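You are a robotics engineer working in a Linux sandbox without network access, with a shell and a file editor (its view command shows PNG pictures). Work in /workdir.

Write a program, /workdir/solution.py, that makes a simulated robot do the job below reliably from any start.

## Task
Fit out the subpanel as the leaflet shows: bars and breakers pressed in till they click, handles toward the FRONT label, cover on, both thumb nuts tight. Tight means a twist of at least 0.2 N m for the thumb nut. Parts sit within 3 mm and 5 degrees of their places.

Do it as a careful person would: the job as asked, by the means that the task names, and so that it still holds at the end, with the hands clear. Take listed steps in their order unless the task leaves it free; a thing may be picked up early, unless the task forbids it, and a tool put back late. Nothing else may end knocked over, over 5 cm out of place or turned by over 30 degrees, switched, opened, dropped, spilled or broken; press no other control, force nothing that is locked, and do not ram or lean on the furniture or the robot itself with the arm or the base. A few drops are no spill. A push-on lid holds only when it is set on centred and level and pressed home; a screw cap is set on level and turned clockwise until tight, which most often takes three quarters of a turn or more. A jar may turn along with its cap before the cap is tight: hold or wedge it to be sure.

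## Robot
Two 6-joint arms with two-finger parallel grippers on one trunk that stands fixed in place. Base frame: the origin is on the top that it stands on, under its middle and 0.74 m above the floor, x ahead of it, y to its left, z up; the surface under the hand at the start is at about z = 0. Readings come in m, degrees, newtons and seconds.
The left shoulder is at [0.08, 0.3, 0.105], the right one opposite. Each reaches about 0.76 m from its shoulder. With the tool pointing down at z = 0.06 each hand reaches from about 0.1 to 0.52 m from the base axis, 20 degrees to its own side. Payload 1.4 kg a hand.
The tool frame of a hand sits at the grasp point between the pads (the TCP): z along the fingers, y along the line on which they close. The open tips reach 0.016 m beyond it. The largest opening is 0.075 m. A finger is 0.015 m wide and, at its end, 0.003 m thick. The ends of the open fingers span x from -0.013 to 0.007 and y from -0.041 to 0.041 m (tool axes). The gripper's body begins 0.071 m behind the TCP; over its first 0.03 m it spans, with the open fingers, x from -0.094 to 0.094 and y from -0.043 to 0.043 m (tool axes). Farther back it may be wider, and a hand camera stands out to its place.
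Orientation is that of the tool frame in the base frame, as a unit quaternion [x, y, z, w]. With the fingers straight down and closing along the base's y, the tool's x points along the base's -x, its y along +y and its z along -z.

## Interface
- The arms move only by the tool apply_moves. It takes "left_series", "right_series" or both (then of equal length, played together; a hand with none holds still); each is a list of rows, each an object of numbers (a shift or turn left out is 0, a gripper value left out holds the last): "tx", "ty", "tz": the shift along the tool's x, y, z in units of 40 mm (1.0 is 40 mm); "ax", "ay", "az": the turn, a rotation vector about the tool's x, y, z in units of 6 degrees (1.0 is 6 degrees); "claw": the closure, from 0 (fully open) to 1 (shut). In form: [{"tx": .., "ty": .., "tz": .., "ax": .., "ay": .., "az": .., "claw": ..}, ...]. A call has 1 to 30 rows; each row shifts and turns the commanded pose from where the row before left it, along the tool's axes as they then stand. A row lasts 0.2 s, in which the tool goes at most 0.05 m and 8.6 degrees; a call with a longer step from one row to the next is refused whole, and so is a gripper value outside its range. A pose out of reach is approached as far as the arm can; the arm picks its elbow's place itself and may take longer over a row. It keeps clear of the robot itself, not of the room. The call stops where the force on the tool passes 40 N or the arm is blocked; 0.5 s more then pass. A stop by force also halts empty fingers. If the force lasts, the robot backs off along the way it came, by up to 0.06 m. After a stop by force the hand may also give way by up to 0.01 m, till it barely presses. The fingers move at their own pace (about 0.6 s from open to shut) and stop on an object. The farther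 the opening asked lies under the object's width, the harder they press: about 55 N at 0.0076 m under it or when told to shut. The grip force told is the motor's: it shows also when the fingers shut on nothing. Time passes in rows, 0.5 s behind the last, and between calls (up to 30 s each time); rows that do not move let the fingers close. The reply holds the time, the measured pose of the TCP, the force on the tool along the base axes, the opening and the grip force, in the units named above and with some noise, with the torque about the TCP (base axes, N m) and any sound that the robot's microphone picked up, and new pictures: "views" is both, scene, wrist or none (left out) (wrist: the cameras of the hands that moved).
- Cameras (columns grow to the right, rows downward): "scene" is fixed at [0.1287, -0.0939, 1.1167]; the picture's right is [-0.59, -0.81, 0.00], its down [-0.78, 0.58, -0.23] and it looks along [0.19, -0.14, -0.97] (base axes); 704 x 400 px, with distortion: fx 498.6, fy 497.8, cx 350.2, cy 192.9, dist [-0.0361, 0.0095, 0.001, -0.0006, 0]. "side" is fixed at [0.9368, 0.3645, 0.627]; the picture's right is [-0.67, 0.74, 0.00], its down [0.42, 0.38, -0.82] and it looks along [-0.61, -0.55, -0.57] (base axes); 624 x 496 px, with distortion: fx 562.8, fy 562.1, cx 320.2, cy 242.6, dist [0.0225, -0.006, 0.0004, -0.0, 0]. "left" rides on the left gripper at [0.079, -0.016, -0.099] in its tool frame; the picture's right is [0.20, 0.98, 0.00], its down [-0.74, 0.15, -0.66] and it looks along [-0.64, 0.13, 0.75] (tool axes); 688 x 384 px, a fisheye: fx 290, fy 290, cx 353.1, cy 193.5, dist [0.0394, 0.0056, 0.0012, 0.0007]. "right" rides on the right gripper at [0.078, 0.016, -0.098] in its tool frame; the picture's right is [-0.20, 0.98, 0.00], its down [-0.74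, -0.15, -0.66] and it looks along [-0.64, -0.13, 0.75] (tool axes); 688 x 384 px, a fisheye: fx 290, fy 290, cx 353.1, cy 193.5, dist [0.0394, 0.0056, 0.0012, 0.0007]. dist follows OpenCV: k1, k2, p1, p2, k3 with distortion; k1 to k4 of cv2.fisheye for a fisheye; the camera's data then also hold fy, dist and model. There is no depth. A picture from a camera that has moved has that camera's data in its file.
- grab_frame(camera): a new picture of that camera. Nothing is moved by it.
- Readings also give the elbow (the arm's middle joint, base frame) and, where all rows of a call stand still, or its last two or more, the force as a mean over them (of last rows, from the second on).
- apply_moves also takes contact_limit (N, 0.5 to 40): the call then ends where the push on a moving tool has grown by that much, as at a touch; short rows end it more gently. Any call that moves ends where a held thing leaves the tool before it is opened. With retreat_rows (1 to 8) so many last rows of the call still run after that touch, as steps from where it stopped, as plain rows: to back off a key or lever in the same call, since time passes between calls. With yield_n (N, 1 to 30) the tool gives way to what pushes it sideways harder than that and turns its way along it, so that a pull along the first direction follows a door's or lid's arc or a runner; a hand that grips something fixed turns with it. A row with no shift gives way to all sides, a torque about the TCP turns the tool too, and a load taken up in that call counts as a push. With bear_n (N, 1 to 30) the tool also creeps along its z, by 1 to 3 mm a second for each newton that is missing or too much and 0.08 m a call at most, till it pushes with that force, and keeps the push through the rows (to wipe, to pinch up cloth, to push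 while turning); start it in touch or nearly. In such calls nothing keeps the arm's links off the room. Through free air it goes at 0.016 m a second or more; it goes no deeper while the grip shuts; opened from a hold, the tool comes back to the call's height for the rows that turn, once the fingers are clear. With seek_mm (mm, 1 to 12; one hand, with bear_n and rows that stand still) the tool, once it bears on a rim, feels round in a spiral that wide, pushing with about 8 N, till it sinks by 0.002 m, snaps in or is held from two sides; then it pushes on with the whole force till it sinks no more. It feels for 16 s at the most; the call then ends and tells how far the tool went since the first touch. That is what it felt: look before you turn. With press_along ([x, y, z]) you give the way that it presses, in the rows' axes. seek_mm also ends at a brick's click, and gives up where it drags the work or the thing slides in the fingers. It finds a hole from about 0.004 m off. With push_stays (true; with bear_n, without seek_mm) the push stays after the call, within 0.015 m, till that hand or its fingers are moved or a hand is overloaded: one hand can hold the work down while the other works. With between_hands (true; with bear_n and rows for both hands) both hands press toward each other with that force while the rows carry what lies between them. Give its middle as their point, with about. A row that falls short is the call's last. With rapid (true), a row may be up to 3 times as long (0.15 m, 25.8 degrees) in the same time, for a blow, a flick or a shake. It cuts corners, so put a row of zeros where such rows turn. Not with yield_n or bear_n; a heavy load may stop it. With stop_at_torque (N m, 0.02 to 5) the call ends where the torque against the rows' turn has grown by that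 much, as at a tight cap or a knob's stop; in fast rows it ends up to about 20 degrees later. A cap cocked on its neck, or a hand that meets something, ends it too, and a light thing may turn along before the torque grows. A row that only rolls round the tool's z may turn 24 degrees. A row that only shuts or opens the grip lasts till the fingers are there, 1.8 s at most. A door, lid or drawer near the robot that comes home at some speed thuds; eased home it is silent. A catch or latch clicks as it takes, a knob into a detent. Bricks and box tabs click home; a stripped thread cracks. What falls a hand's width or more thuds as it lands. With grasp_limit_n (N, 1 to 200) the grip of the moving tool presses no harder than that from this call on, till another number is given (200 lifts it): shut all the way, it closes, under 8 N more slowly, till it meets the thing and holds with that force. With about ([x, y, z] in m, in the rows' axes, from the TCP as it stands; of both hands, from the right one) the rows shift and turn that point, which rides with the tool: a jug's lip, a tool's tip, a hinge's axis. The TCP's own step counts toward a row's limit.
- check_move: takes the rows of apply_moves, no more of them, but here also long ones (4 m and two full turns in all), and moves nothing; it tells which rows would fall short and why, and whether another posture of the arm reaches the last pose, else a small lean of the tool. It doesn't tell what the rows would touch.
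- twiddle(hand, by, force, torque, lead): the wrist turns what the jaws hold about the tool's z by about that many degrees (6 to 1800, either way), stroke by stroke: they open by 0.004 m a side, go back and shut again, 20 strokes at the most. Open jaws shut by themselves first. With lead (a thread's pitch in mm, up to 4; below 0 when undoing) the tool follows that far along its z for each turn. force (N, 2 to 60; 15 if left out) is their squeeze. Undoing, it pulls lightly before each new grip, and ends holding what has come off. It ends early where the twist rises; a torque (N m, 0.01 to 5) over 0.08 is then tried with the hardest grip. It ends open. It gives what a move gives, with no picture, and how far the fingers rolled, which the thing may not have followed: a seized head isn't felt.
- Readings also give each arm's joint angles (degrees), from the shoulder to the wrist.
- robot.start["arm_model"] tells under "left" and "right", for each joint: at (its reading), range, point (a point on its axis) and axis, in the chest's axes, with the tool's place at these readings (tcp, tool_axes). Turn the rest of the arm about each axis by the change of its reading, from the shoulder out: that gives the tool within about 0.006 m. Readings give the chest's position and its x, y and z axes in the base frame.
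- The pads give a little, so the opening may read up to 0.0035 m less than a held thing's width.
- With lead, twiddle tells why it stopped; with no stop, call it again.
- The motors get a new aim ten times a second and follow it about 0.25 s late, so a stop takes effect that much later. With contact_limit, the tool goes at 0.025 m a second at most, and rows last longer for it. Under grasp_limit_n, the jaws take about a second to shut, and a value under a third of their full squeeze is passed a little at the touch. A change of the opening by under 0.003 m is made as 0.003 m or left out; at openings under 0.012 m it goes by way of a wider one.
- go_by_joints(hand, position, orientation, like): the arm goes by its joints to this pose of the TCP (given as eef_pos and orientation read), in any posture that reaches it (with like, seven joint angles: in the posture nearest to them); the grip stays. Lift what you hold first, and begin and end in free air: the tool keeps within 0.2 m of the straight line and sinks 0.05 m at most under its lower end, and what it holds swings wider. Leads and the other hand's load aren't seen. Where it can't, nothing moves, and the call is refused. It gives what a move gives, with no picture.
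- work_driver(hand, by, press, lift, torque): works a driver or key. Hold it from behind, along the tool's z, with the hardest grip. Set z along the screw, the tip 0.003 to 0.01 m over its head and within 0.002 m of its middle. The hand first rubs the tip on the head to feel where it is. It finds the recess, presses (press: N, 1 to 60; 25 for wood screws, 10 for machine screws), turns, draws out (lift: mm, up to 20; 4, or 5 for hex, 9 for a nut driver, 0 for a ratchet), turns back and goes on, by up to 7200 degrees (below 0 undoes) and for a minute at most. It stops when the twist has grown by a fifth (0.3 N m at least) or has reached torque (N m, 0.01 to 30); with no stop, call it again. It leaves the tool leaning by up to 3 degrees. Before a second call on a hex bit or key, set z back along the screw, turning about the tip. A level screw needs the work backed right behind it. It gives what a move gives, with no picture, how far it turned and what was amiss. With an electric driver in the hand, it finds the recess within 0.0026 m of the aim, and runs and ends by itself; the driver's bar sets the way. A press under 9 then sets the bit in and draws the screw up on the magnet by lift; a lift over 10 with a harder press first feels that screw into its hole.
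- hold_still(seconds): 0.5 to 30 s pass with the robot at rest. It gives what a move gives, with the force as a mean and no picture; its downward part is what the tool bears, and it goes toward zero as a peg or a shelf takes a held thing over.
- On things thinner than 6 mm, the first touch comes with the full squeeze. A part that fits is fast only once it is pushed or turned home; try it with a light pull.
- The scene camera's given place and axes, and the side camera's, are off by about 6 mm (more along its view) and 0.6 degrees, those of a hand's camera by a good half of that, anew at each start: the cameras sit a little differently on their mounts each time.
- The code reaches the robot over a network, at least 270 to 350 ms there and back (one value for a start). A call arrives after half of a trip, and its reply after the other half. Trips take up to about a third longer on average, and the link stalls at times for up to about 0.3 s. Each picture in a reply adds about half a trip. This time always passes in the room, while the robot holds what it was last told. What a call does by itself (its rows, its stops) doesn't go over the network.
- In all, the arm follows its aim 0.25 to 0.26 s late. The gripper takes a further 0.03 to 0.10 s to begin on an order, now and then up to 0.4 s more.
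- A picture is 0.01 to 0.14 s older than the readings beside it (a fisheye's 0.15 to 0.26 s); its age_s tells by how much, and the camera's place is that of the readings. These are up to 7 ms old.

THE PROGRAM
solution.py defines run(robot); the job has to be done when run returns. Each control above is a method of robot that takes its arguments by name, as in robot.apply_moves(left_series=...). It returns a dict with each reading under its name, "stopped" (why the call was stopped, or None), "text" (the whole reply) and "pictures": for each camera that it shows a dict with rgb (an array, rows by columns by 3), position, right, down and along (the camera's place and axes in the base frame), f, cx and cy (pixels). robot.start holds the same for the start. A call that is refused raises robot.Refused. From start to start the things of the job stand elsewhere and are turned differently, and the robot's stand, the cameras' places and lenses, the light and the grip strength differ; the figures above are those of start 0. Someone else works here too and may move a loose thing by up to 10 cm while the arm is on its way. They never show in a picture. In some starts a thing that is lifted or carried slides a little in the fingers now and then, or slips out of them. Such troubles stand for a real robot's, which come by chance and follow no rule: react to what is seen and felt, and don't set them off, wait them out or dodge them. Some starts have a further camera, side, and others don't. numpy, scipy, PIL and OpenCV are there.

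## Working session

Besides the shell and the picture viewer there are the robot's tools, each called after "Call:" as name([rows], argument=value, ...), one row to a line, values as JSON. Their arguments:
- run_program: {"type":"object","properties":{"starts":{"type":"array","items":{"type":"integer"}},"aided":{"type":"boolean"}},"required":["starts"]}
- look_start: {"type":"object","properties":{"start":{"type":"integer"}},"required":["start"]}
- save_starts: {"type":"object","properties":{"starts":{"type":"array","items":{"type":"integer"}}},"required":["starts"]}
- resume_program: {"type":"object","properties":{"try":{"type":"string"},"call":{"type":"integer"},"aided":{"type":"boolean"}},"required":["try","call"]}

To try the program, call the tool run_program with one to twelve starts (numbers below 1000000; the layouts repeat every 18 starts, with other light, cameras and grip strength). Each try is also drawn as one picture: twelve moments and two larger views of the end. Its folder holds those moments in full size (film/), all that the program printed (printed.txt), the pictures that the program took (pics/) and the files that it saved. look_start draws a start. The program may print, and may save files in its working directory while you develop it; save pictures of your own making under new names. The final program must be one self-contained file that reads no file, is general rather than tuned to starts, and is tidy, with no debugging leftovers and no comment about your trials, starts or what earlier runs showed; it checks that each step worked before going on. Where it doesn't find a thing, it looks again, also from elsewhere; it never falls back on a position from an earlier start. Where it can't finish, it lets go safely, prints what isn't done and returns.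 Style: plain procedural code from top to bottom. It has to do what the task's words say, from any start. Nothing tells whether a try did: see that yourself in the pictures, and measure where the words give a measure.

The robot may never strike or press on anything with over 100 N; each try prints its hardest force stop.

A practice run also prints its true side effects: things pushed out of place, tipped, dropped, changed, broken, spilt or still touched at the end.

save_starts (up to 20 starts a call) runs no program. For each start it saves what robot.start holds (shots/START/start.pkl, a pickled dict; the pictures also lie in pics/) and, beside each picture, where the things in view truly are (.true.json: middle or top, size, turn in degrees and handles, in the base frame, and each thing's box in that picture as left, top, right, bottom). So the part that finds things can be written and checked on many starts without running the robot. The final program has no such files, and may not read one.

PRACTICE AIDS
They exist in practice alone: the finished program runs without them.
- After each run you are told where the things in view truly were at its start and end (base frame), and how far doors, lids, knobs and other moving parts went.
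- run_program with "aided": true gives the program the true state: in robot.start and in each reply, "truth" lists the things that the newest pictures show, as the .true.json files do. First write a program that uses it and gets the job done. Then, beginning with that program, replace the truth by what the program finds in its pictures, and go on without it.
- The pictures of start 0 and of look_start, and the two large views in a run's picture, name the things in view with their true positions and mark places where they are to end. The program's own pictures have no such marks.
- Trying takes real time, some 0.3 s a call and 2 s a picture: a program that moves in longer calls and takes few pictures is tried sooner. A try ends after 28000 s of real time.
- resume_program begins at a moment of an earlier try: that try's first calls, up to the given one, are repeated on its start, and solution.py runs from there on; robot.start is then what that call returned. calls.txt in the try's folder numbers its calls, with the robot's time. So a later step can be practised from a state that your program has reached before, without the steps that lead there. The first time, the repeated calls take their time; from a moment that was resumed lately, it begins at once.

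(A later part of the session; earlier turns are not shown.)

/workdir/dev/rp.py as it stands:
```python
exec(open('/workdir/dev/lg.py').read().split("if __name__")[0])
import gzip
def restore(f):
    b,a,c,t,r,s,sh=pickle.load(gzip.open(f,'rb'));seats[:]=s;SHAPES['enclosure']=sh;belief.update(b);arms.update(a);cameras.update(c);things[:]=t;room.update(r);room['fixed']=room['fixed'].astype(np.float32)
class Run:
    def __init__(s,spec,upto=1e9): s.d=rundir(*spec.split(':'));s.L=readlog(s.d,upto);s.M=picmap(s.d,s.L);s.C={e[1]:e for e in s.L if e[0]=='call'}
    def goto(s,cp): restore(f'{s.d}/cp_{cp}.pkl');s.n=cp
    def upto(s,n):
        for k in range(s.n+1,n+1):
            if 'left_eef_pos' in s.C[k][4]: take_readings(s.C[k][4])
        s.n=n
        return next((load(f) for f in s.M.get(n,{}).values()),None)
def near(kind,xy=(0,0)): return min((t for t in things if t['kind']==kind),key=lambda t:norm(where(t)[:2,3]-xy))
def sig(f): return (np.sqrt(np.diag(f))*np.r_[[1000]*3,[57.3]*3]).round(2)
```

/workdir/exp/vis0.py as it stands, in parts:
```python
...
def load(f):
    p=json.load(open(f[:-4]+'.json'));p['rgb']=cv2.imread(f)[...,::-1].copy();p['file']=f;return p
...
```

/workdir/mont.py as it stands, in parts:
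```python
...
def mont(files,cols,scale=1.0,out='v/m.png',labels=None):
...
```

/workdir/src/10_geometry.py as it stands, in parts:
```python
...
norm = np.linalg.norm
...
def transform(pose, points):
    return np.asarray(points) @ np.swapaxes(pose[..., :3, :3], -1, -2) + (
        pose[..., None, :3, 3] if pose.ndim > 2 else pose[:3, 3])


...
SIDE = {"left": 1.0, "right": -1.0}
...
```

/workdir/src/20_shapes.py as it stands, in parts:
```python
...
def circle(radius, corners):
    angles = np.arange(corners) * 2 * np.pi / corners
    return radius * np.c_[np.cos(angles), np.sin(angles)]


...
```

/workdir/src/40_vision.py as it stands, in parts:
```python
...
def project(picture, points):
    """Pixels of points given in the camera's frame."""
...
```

View /workdir/v/m1.png

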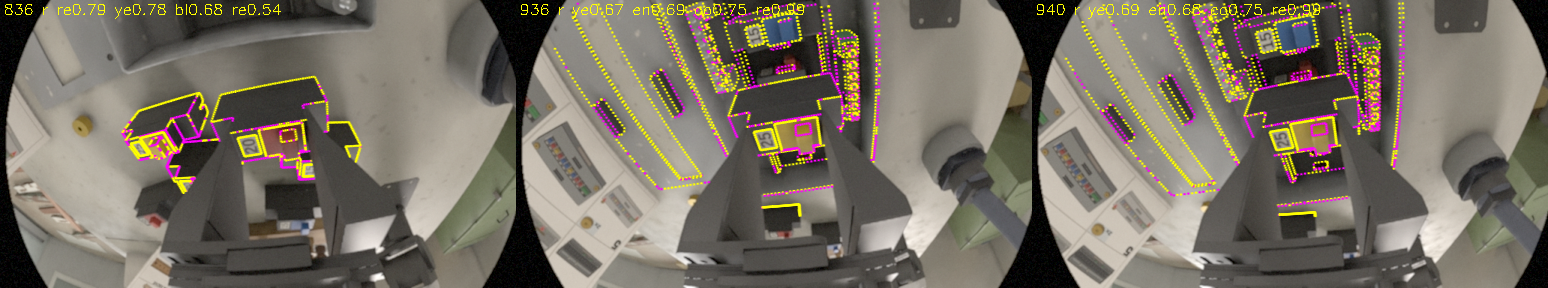

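```bash
cd /workdir; python dev/tv.py 24:27 824-933 | cut -c1-120 | grep -v -e realign -e '->'; python dev/lg.py 24:27 831,832,833,848,883,915,919,932 "cols=3,z=0.85"
```

```text
[824] look blu 0.80/0.6/527 enc 0.69/0.7/3149
[824] off [0.3 0.1 0.1 0.2 0.2 -0.8]
[824] == cover st0 [428 -51] right g2/0 cost 0.1 real 1959 cpu 204 t 1867
[826] look cov 0.74/1.4/998
[828] look cov 0.67/0.9/1072
[829] down [2.4 -0.7 0.2 -0.3 0.2 0.5]
[830] width 0.0118
[832] look cov 0.42/1.9/970 BAD
[833] look cov 0.34/1.9/967 BAD
[833] PRINT Setback: the cover part is not seen where it should be
[833] == draw back
[836] look cov 0.34/0.8/982 BAD
[836] goal 13 in hand [-2.2 0 -0.2 0 -0.2 0.0]
[838] look cov 0.63/3.2/901 enc 0.88/1.4/2984
[840] look cov 0.63/1.9/913 enc 0.86/1.3/2938
[840] off [0.1 -1.1 0.6 -0.5 0.5 -0.1]
[842] look cov 0.63/1.0/935 enc 0.85/0.6/3310
[842] off [-1 -1 0.9 0.2 0.2 -0.1]
[843] bear [0 0 0] F [-0.1 1.9 6.2] off [-0.6 0.1 11.5 -1 -0.2 -0.1]
[844] bear [0 0 -6] F [-1.7 1.8 12.5] off [-0.6 0.2 10.4 -1 -0.2 0]
[848] look cov 0.62/1.0/1006 enc 0.84/0.4/2860
[848] off [1 -0.8 11.6 0.2 0.7 0.3]
[848] PRINT Setback: the cover part does not sit in its place
[848] == draw back
[851] == cover st0 [199 -36] left g3/0 cost 0.5 real 2020 cpu 210 t 1921
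[856] look cov 0.82/2.5/974
[858] look cov 0.83/1.8/1046
[859] down [0.3 -0.5 -0.1 -0.2 0.3 0.1]
[860] width 0.0118
[862] look cov 0.74/1.0/922
[862] goal 13 in hand [-1 0.3 -0.3 -0.3 -0.3 -0.2]
[864] look cov 0.75/0.4/915 enc 0.91/2.3/3092
[866] look cov 0.76/0.2/917 enc 0.91/1.1/3030
[866] off [-0.4 -2.8 -1 -0.9 0.1 -0.1]
[869] look cov 0.75/0.3/924 enc 0.91/0.4/2878
[869] off [-2.6 0.1 -0.7 -0.1 0.4 0.3]
[872] look cov 0.74/0.4/924 enc 0.91/0.7/2890
[872] off [-2.8 -0.1 -1.9 -0.1 0.5 0.2]
[875] look cov 0.77/0.4/925 enc 0.91/0.3/2887
[875] off [-1.9 -0.3 -0.4 0 0.4 0.3]
[877] look cov 0.71/0.5/950 enc 0.89/1.4/3166
[877] off [-0.5 0 -1.5 0.2 0.1 -0.2]
[878] bear [0 0 0] F [-1.8 -2.6 5.2] off [-0.5 -1 11 -0.7 0.2 -0.1]
[879] bear [0 0 -6] F [-2.6 -0.7 6.4] off [-0.5 -0.5 9.1 -1.2 0.3 -0.3]
[883] look cov 0.49/3.3/955 enc 0.93/1.1/2756
[883] off [-1.4 1.2 7.2 2.1 1.7 -0.4]
[883] PRINT Setback: the cover part does not sit in its place
[883] == draw back
[886] == cover st0 [201 -34] left g1/0 cost 0.7 real 2103 cpu 216 t 1997
[888] look cov 0.80/5.4/778
[890] look cov 0.70/3.0/838
[891] down [-1.1 -0.2 -0.1 0.3 -0.2 -0.4]
[892] width 0.0117
[894] look cov 0.83/1.4/1186
[894] goal 13 in hand [0.8 0 2 0.2 -0.7 0.1]
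[896] look cov 0.81/0.7/1017 enc 0.88/0.9/3007
[898] look cov 0.84/0.5/996 enc 0.79/1.3/3192
[898] off [-2.6 0 -5.7 -0.5 1.1 0.2]
[901] look cov 0.74/0.8/993 enc 0.84/0.8/2990
[901] off [-1.3 0 0.9 -0.2 0.4 0.3]
[903] look cov 0.85/0.8/1185 enc 0.86/0.6/3121
[903] off [-1.2 -0.4 -0.3 0 0 0.2]
[906] look cov 0.84/0.7/1194 enc 0.86/0.7/3278
[906] off [-1.8 -0.5 -3.5 -0.3 0.5 -0.2]
[909] look cov 0.82/0.8/1190 enc 0.86/1.1/3179
[909] off [-0.6 -0.6 -3.5 -0.3 0.6 0.3]
[910] bear [0 0 0] F [1.1 -2.1 -2.7] off [-0.1 -0.2 0.2 0.1 -0.3 0.0]
[911] bear [0 0 -6] F [2.8 -3 1.2] off [0.1 1.4 -2 0.3 0 -0.1]
[915] look cov 0.85/1.5/626 enc 0.83/2.1/3176
[915] off [-0.1 -1 -2.1 -1 0 -0.5]
[915] == nut st0 [528 249] left g40/0 cost 0.1 real 2168 cpu 224 t 2051
[917] look nut 0.93/3.9/173
[919] look nut 0.95/1.8/152
[920] PRINT Setback: the fingers did not get round the part
[920] == draw back
[923] == nut st0 [527 249] left g60/0 cost 0.4 real 2182 cpu 224 t 2071
[925] look nut 0.96/1.0/168
[927] look nut 0.94/1.7/185
[928] down [-0.6 -1.1 -1.1 0.2 0 -0.1]
[929] width 0.0241
[931] look nut 0.82/1.9/138
[931] goal 14 in hand [2.4 -0.5 1.2 -1.8 -1.3 0.0]
[933] CAP
[933] END real 2201 cpu 225 t 2090
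```

View /workdir/v/m1.png

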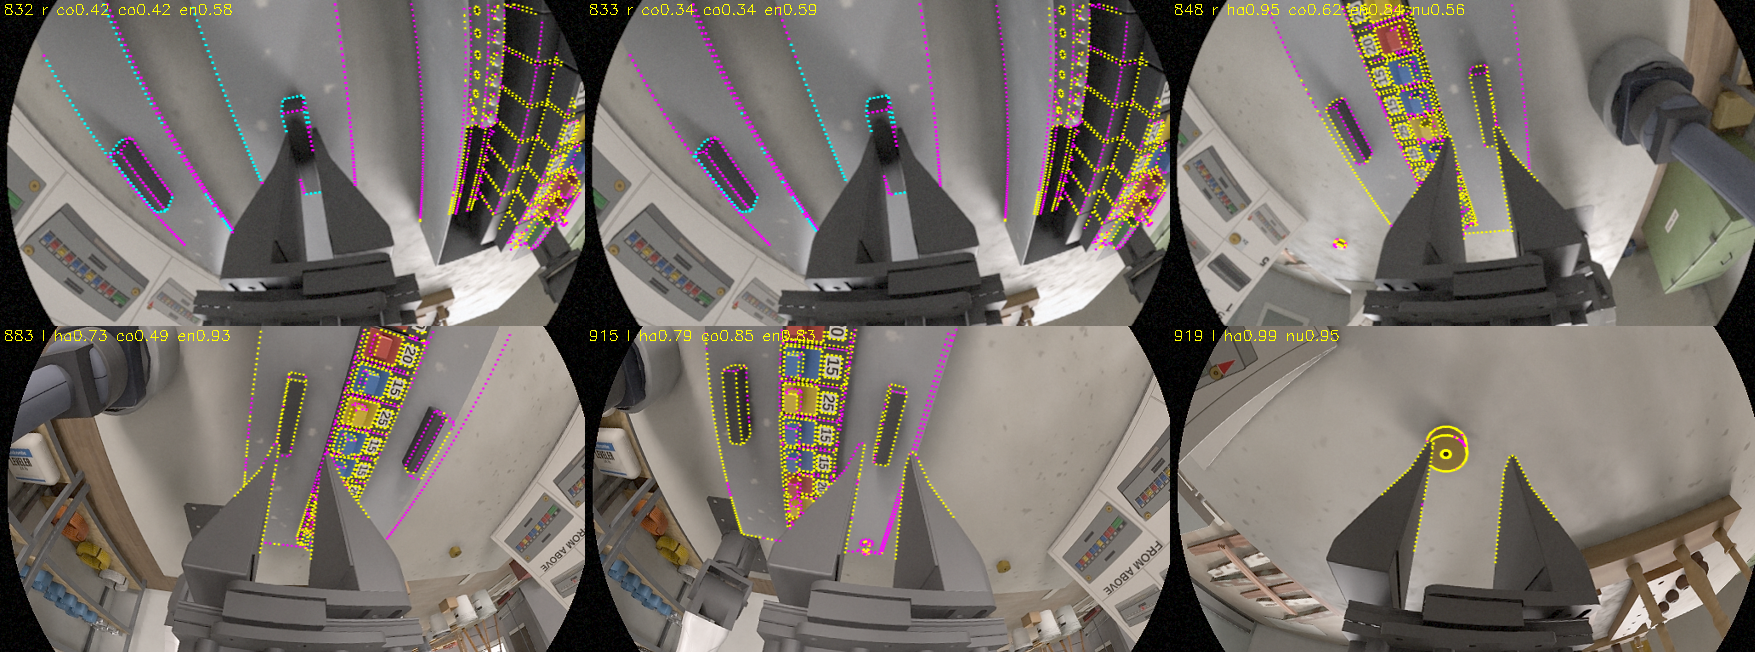

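```bash
cd /workdir; cat > exp/cov1.py <<'E'
exec(open('/workdir/dev/rp.py').read())
# rectified top views of the cover's corners from the nearest fits
out=[];lab=[]
for spec in ('24:27','24:18','24:23'):
    R=Run(spec);F=[e for e in R.L if e[0]=='fit' and e[3]=='cover' and e[2] in SIDE and e[4]['support']>.6]
    for cx,cy in ((-.15,-.064),(.15,.064),(.15,-.064),(-.15,.064)):
        def q(e):
            p=transform(e[4]['pose'],[cx,cy,.003]);n=e[4]['pose'][:3,2]
            return norm(p)/max(.05,-n@p/norm(p))+(9 if abs(p[0])>1.1*p[2] or not -.55*p[2]<p[1]<.1*p[2] else 0)
        e=min(F,key=q);p=load(R.M[e[1]][e[2]]);g=np.stack(np.meshgrid(np.linspace(-.025,.025,300)+cx,np.linspace(.025,-.025,300)+cy),-1);P=np.dstack([g,np.full((300,300),.003)])
        px=project(p,transform(e[4]['pose'],P.reshape(-1,3))).reshape(300,300,2).astype(np.float32)
        im=cv2.remap(p['rgb'][...,::-1].copy(),px,None,cv2.INTER_CUBIC)
        for r in (3.1,6): cv2.circle(im,(150,150),int(r*6),(0,255,255),1)
        out.append(im);lab.append(f'{spec} {e[1]} {cx},{cy}')
mont(out,4,1,'v/m1.png',lab)
E
OMP_NUM_THREADS=1 python exp/cov1.py
```

```text
(no output)
```

View /workdir/v/m1.png

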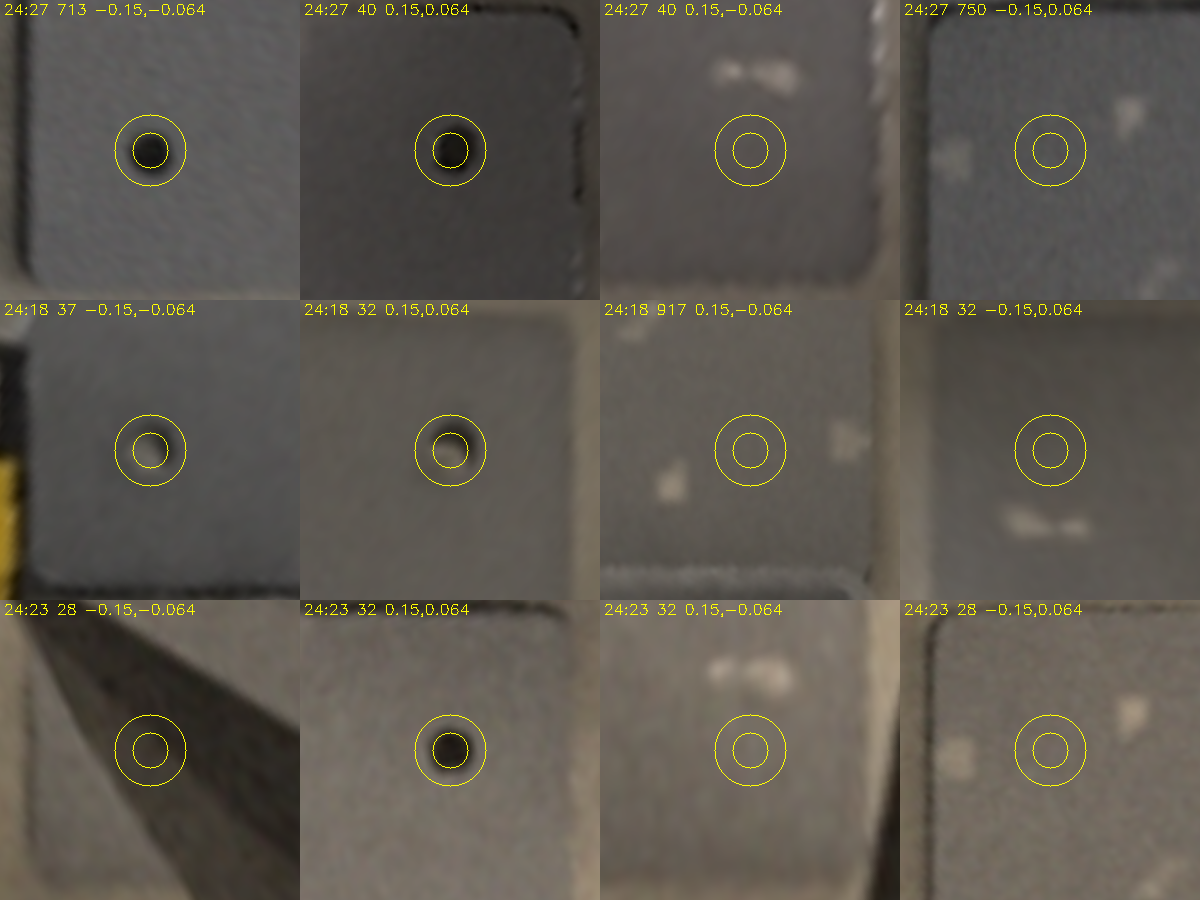

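```bash
cd /workdir && wc -l src/*.py dev/*.py
```

```text
   153 src/10_geometry.py
   125 src/20_shapes.py
   183 src/30_belief.py
   256 src/40_vision.py
   147 src/50_room.py
   164 src/55_motion.py
    67 src/60_grasps.py
   286 src/65_finding.py
   150 src/70_survey.py
   182 src/75_planning.py
   306 src/80_handling.py
    92 src/90_main.py
    22 dev/aided.py
    12 dev/calls.py
     6 dev/ed.py
    29 dev/hooks.py
    38 dev/lg.py
    23 dev/lib.py
    24 dev/quick.py
    14 dev/replay.py
     2 dev/resume.py
    14 dev/rp.py
    54 dev/test1.py
    44 dev/test10.py
     9 dev/test2.py
    41 dev/test3.py
     9 dev/test4.py
    12 dev/test5.py
    50 dev/test6.py
    62 dev/test7.py
    13 dev/test8.py
    21 dev/test9.py
    57 dev/trace.py
    18 dev/track.py
    25 dev/tv.py
  2710 total
```

```bash
cd /workdir && cat src/00*.py src/10_*.py src/20_*.py
```

```text
"""Fit out the subpanel: two bars, eleven breakers, the cover and two thumb nuts.

Every part has a small solid model. Fitting its edges to the pictures feeds one Kalman filter that
holds the places of the parts together with the errors of the arms and the cameras. Each part is
then fetched, looked at again in the fingers over its seat, pushed home and checked.
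Lengths are in metres and angles in degrees; only the shapes are written in millimetres.
"""
import itertools
import re

import cv2
import numpy as np
from scipy.spatial import ConvexHull
from scipy.spatial.transform import Rotation

# ---------------------------------------------------------------- poses

X, Y, Z = 0, 1, 2
inv = np.linalg.inv
norm = np.linalg.norm


def shift(x=0.0, y=0.0, z=0.0):
    """Pose, or stack of poses, of a pure translation."""
    place = np.stack(np.broadcast_arrays(x, y, z), -1)
    pose = np.tile(np.eye(4), place.shape[:-1] + (1, 1))
    pose[..., :3, 3] = place
    return pose


def spin(axis, degrees):
    """Pose, or stack of poses, of a pure turn about a coordinate axis."""
    angle = np.radians(degrees)
    pose = np.tile(np.eye(4), np.shape(angle) + (1, 1))
    i, j = (axis + 1) % 3, (axis + 2) % 3
    pose[..., i, i] = pose[..., j, j] = np.cos(angle)
    pose[..., j, i] = np.sin(angle)
    pose[..., i, j] = -np.sin(angle)
    return pose


def from_twist(twist):
    """Pose from a shift followed by a rotation vector in radians."""
    pose = np.eye(4)
    pose[:3, :3] = cv2.Rodrigues(np.array(twist[3:], float))[0]
    pose[:3, 3] = twist[:3]
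    return pose


def to_twist(pose):
    return np.r_[pose[:3, 3], Rotation.from_matrix(pose[:3, :3]).as_rotvec()]


def adjoint(pose):
    """Matrix that carries a twist from the pose's own frame to the frame it is given in."""
    matrix = np.zeros((6, 6))
    matrix[:3, :3] = matrix[3:, 3:] = pose[:3, :3]
    matrix[:3, 3:] = np.cross(pose[:3, 3], pose[:3, :3].T).T
    return matrix


def transform(pose, points):
    return np.asarray(points) @ np.swapaxes(pose[..., :3, :3], -1, -2) + (
        pose[..., None, :3, 3] if pose.ndim > 2 else pose[:3, 3])


def apart(a, b):
    """Distance and angle between two poses."""
    twist = to_twist(inv(a) @ b)
    return norm(twist[:3]), np.degrees(norm(twist[3:]))


def spread(*sigmas):
    """Covariance of a twist from three lengths in millimetres and three angles in degrees."""
    return np.diag(np.r_[np.array(sigmas[:3]) / 1000, np.radians(sigmas[3:])] ** 2)


# ---------------------------------------------------------------- kinematics

SIDE = {"left": 1.0, "right": -1.0}
DOWN = spin(Y, 180)
JOINT_AXES = (Z, Y, Y, Y, X, Z)
JOINT_LOW = np.array([-140.0, -88.0, 2.0, -88.0, -88.0, -118.0])
JOINT_HIGH = np.array([140.0, 118.0, 175.0, 88.0, 88.0, 118.0])
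STIFFNESS = np.radians([80.0, 80.0, 80.0, 10.0, 10.0, 10.0])  # N m per degree
STICTION = np.array([0.1, 0.45, 0.4, 0.2, 0.15, 0.17])
UPPER_ARM, FOREARM, WRIST_LINK = 0.264, (0.245, 0.0, 0.06), 0.074
WRIST_TO_TCP = (0.044, 0.0, 0.1663)


def shoulder(hand):
    return np.array([0.06, 0.3 * SIDE[hand], 0.105])


def links(hand, joints):
    """Poses of the six links and of the tool for one or many sets of joint angles."""
    q = np.moveaxis(np.asarray(joints, float), -1, 0)
    steps = [shift(*shoulder(hand)) @ spin(Z, q[0]), shift(0.02) @ spin(Y, q[1]),
             shift(z=UPPER_ARM) @ spin(Y, q[2] - 90), shift(*FOREARM) @ spin(Y, q[3] - 90),
             shift(z=-WRIST_LINK) @ spin(X, q[4]), DOWN @ spin(Z, q[5]), shift(*WRIST_TO_TCP)]
    return list(itertools.accumulate(steps, np.matmul))


def forward(hand, joints):
    return links(hand, joints)[-1]


def inverse(hand, pose):
    """Joint angles for one or many tool poses; not a number where the arm is too short."""
    wrist = pose[..., :3, 3] - pose[..., :3, :3] @ WRIST_TO_TCP - shoulder(hand)
    yaw = np.degrees(np.arctan2(wrist[..., 1], wrist[..., 0]))
    local = spin(Z, -yaw) @ pose
    lean = np.degrees(np.arcsin(np.clip(local[..., 1, 2], -1, 1)))
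    pitch = np.arctan2(-local[..., 0, 2], -local[..., 2, 2])
    rest = DOWN @ spin(X, -lean) @ spin(Y, -np.degrees(pitch)) @ local
    roll = np.degrees(np.arctan2(rest[..., 1, 0], rest[..., 0, 0]))
    out = np.hypot(wrist[..., 0], wrist[..., 1]) - 0.02 + WRIST_LINK * np.sin(pitch)
    up = wrist[..., 2] + WRIST_LINK * np.cos(pitch)
    a, b = UPPER_ARM, norm(FOREARM)
    cosine = (out ** 2 + up ** 2 - a * a - b * b) / (2 * a * b)
    bend = np.arccos(np.where(np.abs(cosine) <= 1, cosine, np.nan))
    lift = np.degrees(np.arctan2(out, up) - np.arctan2(b * np.sin(bend), a + b * np.cos(bend)))
    elbow = np.degrees(bend + np.arctan2(FOREARM[2], FOREARM[0]))
    return np.stack([yaw, lift, elbow, np.degrees(pitch) + 180 - lift - elbow, lean, roll], -1)


def room_in_joints(joints):
    """Degrees left to the nearest joint limit or to the stretched elbow; negative out of reach."""
    room = np.minimum(joints - JOINT_LOW, JOINT_HIGH - joints).min(-1)
    return np.nan_to_num(np.minimum(room, (joints[..., 2] - 22) / 2), nan=-90.0)


def joint_twists(chain):
    """The base-frame twist of each joint for one radian, as columns."""
    return np.array([adjoint(link)[:, 3 + axis] for link, axis in zip(chain, JOINT_AXES)]).T


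def jacobian(hand, joints):
    """Shift of the TCP and turn of the tool along the base axes for one radian of each joint."""
    chain = links(hand, joints)
    return adjoint(shift(*-chain[-1][:3, 3])) @ joint_twists(chain)


def gravity_torques(chain):
    """Rough torque of the arm's own weight about each joint."""
    at = [link[:3, 3] for link in chain]
    masses = [(1.2, (at[1] + at[2]) / 2, 2), (1.0, (at[2] + at[3]) / 2, 3), (0.7, at[4], 4),
              (0.8, transform(chain[-1], (-0.03, 0.0, -0.1)), 6)]
    twists = joint_twists(chain)
    return sum((np.arange(6) < borne_by) * (-9.8 * mass * np.array([0, 0, 1, y, -x, 0]) @ twists)
               for mass, (x, y, _), borne_by in masses)


# ---------------------------------------------------------------- shapes
# A part's frame: x to the right along the panel, y to the rear, z up from its underside.

TABLE, STEEL, SILVER, BLACK = (150, 146, 135), (122, 125, 132), (138, 140, 146), (42, 42, 44)
WHITE, BRASS, COPPER, FINGER = (188, 183, 173), (125, 92, 25), (110, 45, 20), (62, 62, 63)
PAINT = {"red": (170, 35, 28), "blue": (30, 75, 150), "yellow": (185, 150, 20), "green": (45, 125, 55)}
SLOT_PITCH = 25.4
BREAKER_ROW = ("green", "red", "red", "blue", "yellow", "blue", "blue", "red", "yellow", "red", "blue")


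def solid(corners, colour):
    """A convex solid from its corners."""
    points = np.array(corners, float) / 1000
    hull = ConvexHull(points)
    planes, face = np.unique(np.round(hull.equations, 5) + 0.0, axis=0, return_inverse=True)
    edges = {tuple(sorted(np.delete(triangle, k))) for i, triangle in enumerate(hull.simplices)
             for k in range(3) if face[i] != face[hull.neighbors[i, k]]}
    middle = (points.max(0) + points.min(0)) / 2
    return {"points": points, "planes": planes, "edges": points[np.array(sorted(edges))], "middle": middle,
            "radius": norm(points - middle, axis=1).max(), "colour": np.array(colour, float)}


def box(xs, ys, zs, colour):
    return solid(list(itertools.product(xs, ys, zs)), colour)


def circle(radius, corners):
    angles = np.arange(corners) * 2 * np.pi / corners
    return radius * np.c_[np.cos(angles), np.sin(angles)]


def post(x, y, radius, zs, colour, corners=12):
    return solid([(x + a, y + b, z) for a, b in circle(radius, corners) for z in zs], colour)


def assemble(solids):
    """A shape made of convex solids, with the arrays that drawing it needs."""
    points = np.concatenate([s["points"] for s in solids])
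    middle = (points.max(0) + points.min(0)) / 2
    return {"solids": solids, "points": points, "middle": middle, "radius": norm(points - middle, axis=1).max(),
            "edges": np.concatenate([s["edges"] for s in solids]),
            "owner": np.concatenate([[k] * len(s["edges"]) for k, s in enumerate(solids)]),
            "middles": np.array([s["middle"] for s in solids]), "radii": np.array([s["radius"] for s in solids])}


def enclosure_shape():
    solids = [box((-167, 167), (-84, 84), (0, 4.4), (68, 68, 70)),
              box((-157, 157), (-37.5, 37.5), (4.4, 10), BLACK),
              box((-152, 152), (-53.7, -45), (4.4, 4.6), (100, 97, 92))]
    for k in range(12):
        x = (k - 5.5) * SLOT_PITCH
        solids.append(box((x - 1.1, x + 1.1), (-9, 9), (10, 20.3), COPPER))
    rail = ((37.5, 4.4), (37.5, 17.1), (39.5, 21.8), (44, 21.8), (44, 4.4))
    for s, colour in ((-1, (50, 150, 70)), (1, WHITE)):
        solids += [box((-168, 168), (s * 82.1, s * 84.9), (0, 52), STEEL),
                   box((s * 165.2, s * 168), (-84.9, 84.9), (0, 52), STEEL),
                   solid([(x, s * y, z) for x in (-157.8, 157.8) for y, z in rail], BLACK),
                   post(s * 150, s * 64, 7.4, (4.4, 52), STEEL),
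                   post(s * 150, s * 64, 3.1, (52, 66), SILVER)]
        for end in (-1, 1):
            x, y = s * 30 + end * 36.3, s * 62
            length = (x - 8.4, x + 8.4)
            solids += [box(length, (y - 8.7, y + 8.7), (4.4, 30.2), colour),
                       box((x + end * 4, x + end * 8.4), (y - 8.7, y + 8.7), (30.2, 35), colour),
                       box(length, (y - 8.7, y - 5.3), (30.2, 35), colour),
                       box(length, (y + 5.3, y + 8.7), (30.2, 35), colour)]
    return assemble(solids)


def breaker_shape(colour):
    slots = (-SLOT_PITCH / 2, SLOT_PITCH / 2) if colour == "green" else (0.0,)
    extra = slots[-1]
    half = 11.8 + extra
    walls = [[(-half, 13), (-half, 2), (2 - half, 0)]]
    for x in slots:
        walls += [[(x + s * 1.5, 13), (x + s * 1.5, 2.5), (x + s * 3, 0)] for s in (-1, 1)]
    walls.append([(half, 13), (half, 2), (half - 2, 0)])
    feet = [solid([(x, y, z) for x, z in a + b for y in (-37, 37)], BLACK) for a, b in zip(walls[::2], walls[1::2])]
    return assemble(feet + [box((-half, half), (-37, 37), (13, 40), BLACK),
                            box((-half, half), (-21.9, 21.9), (40, 56.1), BLACK),
                            box((-10.5 - extra, 10.5 + extra), (-19.2, 5.5), (56.1, 56.4), PAINT[colour]),
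                            box((-7 - extra, 7 + extra), (-14.6, -6.2), (56.1, 65.8), PAINT[colour]),
                            box((-7.5, 7.5), (7.8, 18.7), (56.1, 56.4), WHITE)])


def bar_shape(metal, screws):
    solids = [box((-40, 40), (-4.9, 4.9), (0, 14.5), metal)]
    for x in np.arange(-3, 4) * 11.1:
        solids += [post(x, 0, 3.2, (14.5, 16.5), screws, 8),
                   solid([(x + a, y, 6.3 + b) for a, b in circle(2.05, 8) for y in (-5, 5)], (25, 25, 25))]
    return assemble(solids)


def cover_shape():
    solids = []
    for s in (-1, 1):
        solids += [box((-170, 170), (s * 23.3, s * 87), (0, 3), STEEL),
                   box((s * 154, s * 170), (-23.3, 23.3), (0, 3), STEEL),
                   box((-29.5, 29.5), (s * 53, s * 64), (3, 18.6), BLACK)]
    return assemble(solids)


def nut_shape():
    return assemble([post(0, 0, 12.55, (4.5, 16), BRASS, 18), post(0, 0, 7, (0, 4.5), BRASS),
                     post(0, 0, 2.7, (16, 16.1), (20, 15, 5))])


# Sections of a finger in the tool frame: z, the span in x, and the span in y from its pad outward.
FINGER_SECTIONS = ((15.6, (-5.4, 6.5), (0.0, 2.7)), (-9.0, (-26.2, 6.2), (0.5, 7.1)),
                   (-43.5, (-58.7, 6.8), (3.2, 20.6)), (-60.0, (-94.0, 7.5), (3.2, 24.0)))


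def gripper_shape(width):
    solids = [box((-94, 12), (-66, 66), (-95, -57), FINGER)]
    for s in (-1, 1):
        sections = [[(x, s * (500 * width + y), z) for x in xs for y in ys] for z, xs, ys in FINGER_SECTIONS]
        solids += [solid(a + b, FINGER) for a, b in zip(sections, sections[1:])]
    return assemble(solids)


SHAPES = {"enclosure": enclosure_shape(), "cover": cover_shape(), "nut": nut_shape(),
          "brass": bar_shape(BRASS, PAINT["green"]), "silver": bar_shape(SILVER, SILVER),
          **{colour: breaker_shape(colour) for colour in PAINT}}

cat: 'src/00*.py': No such file or directory
```

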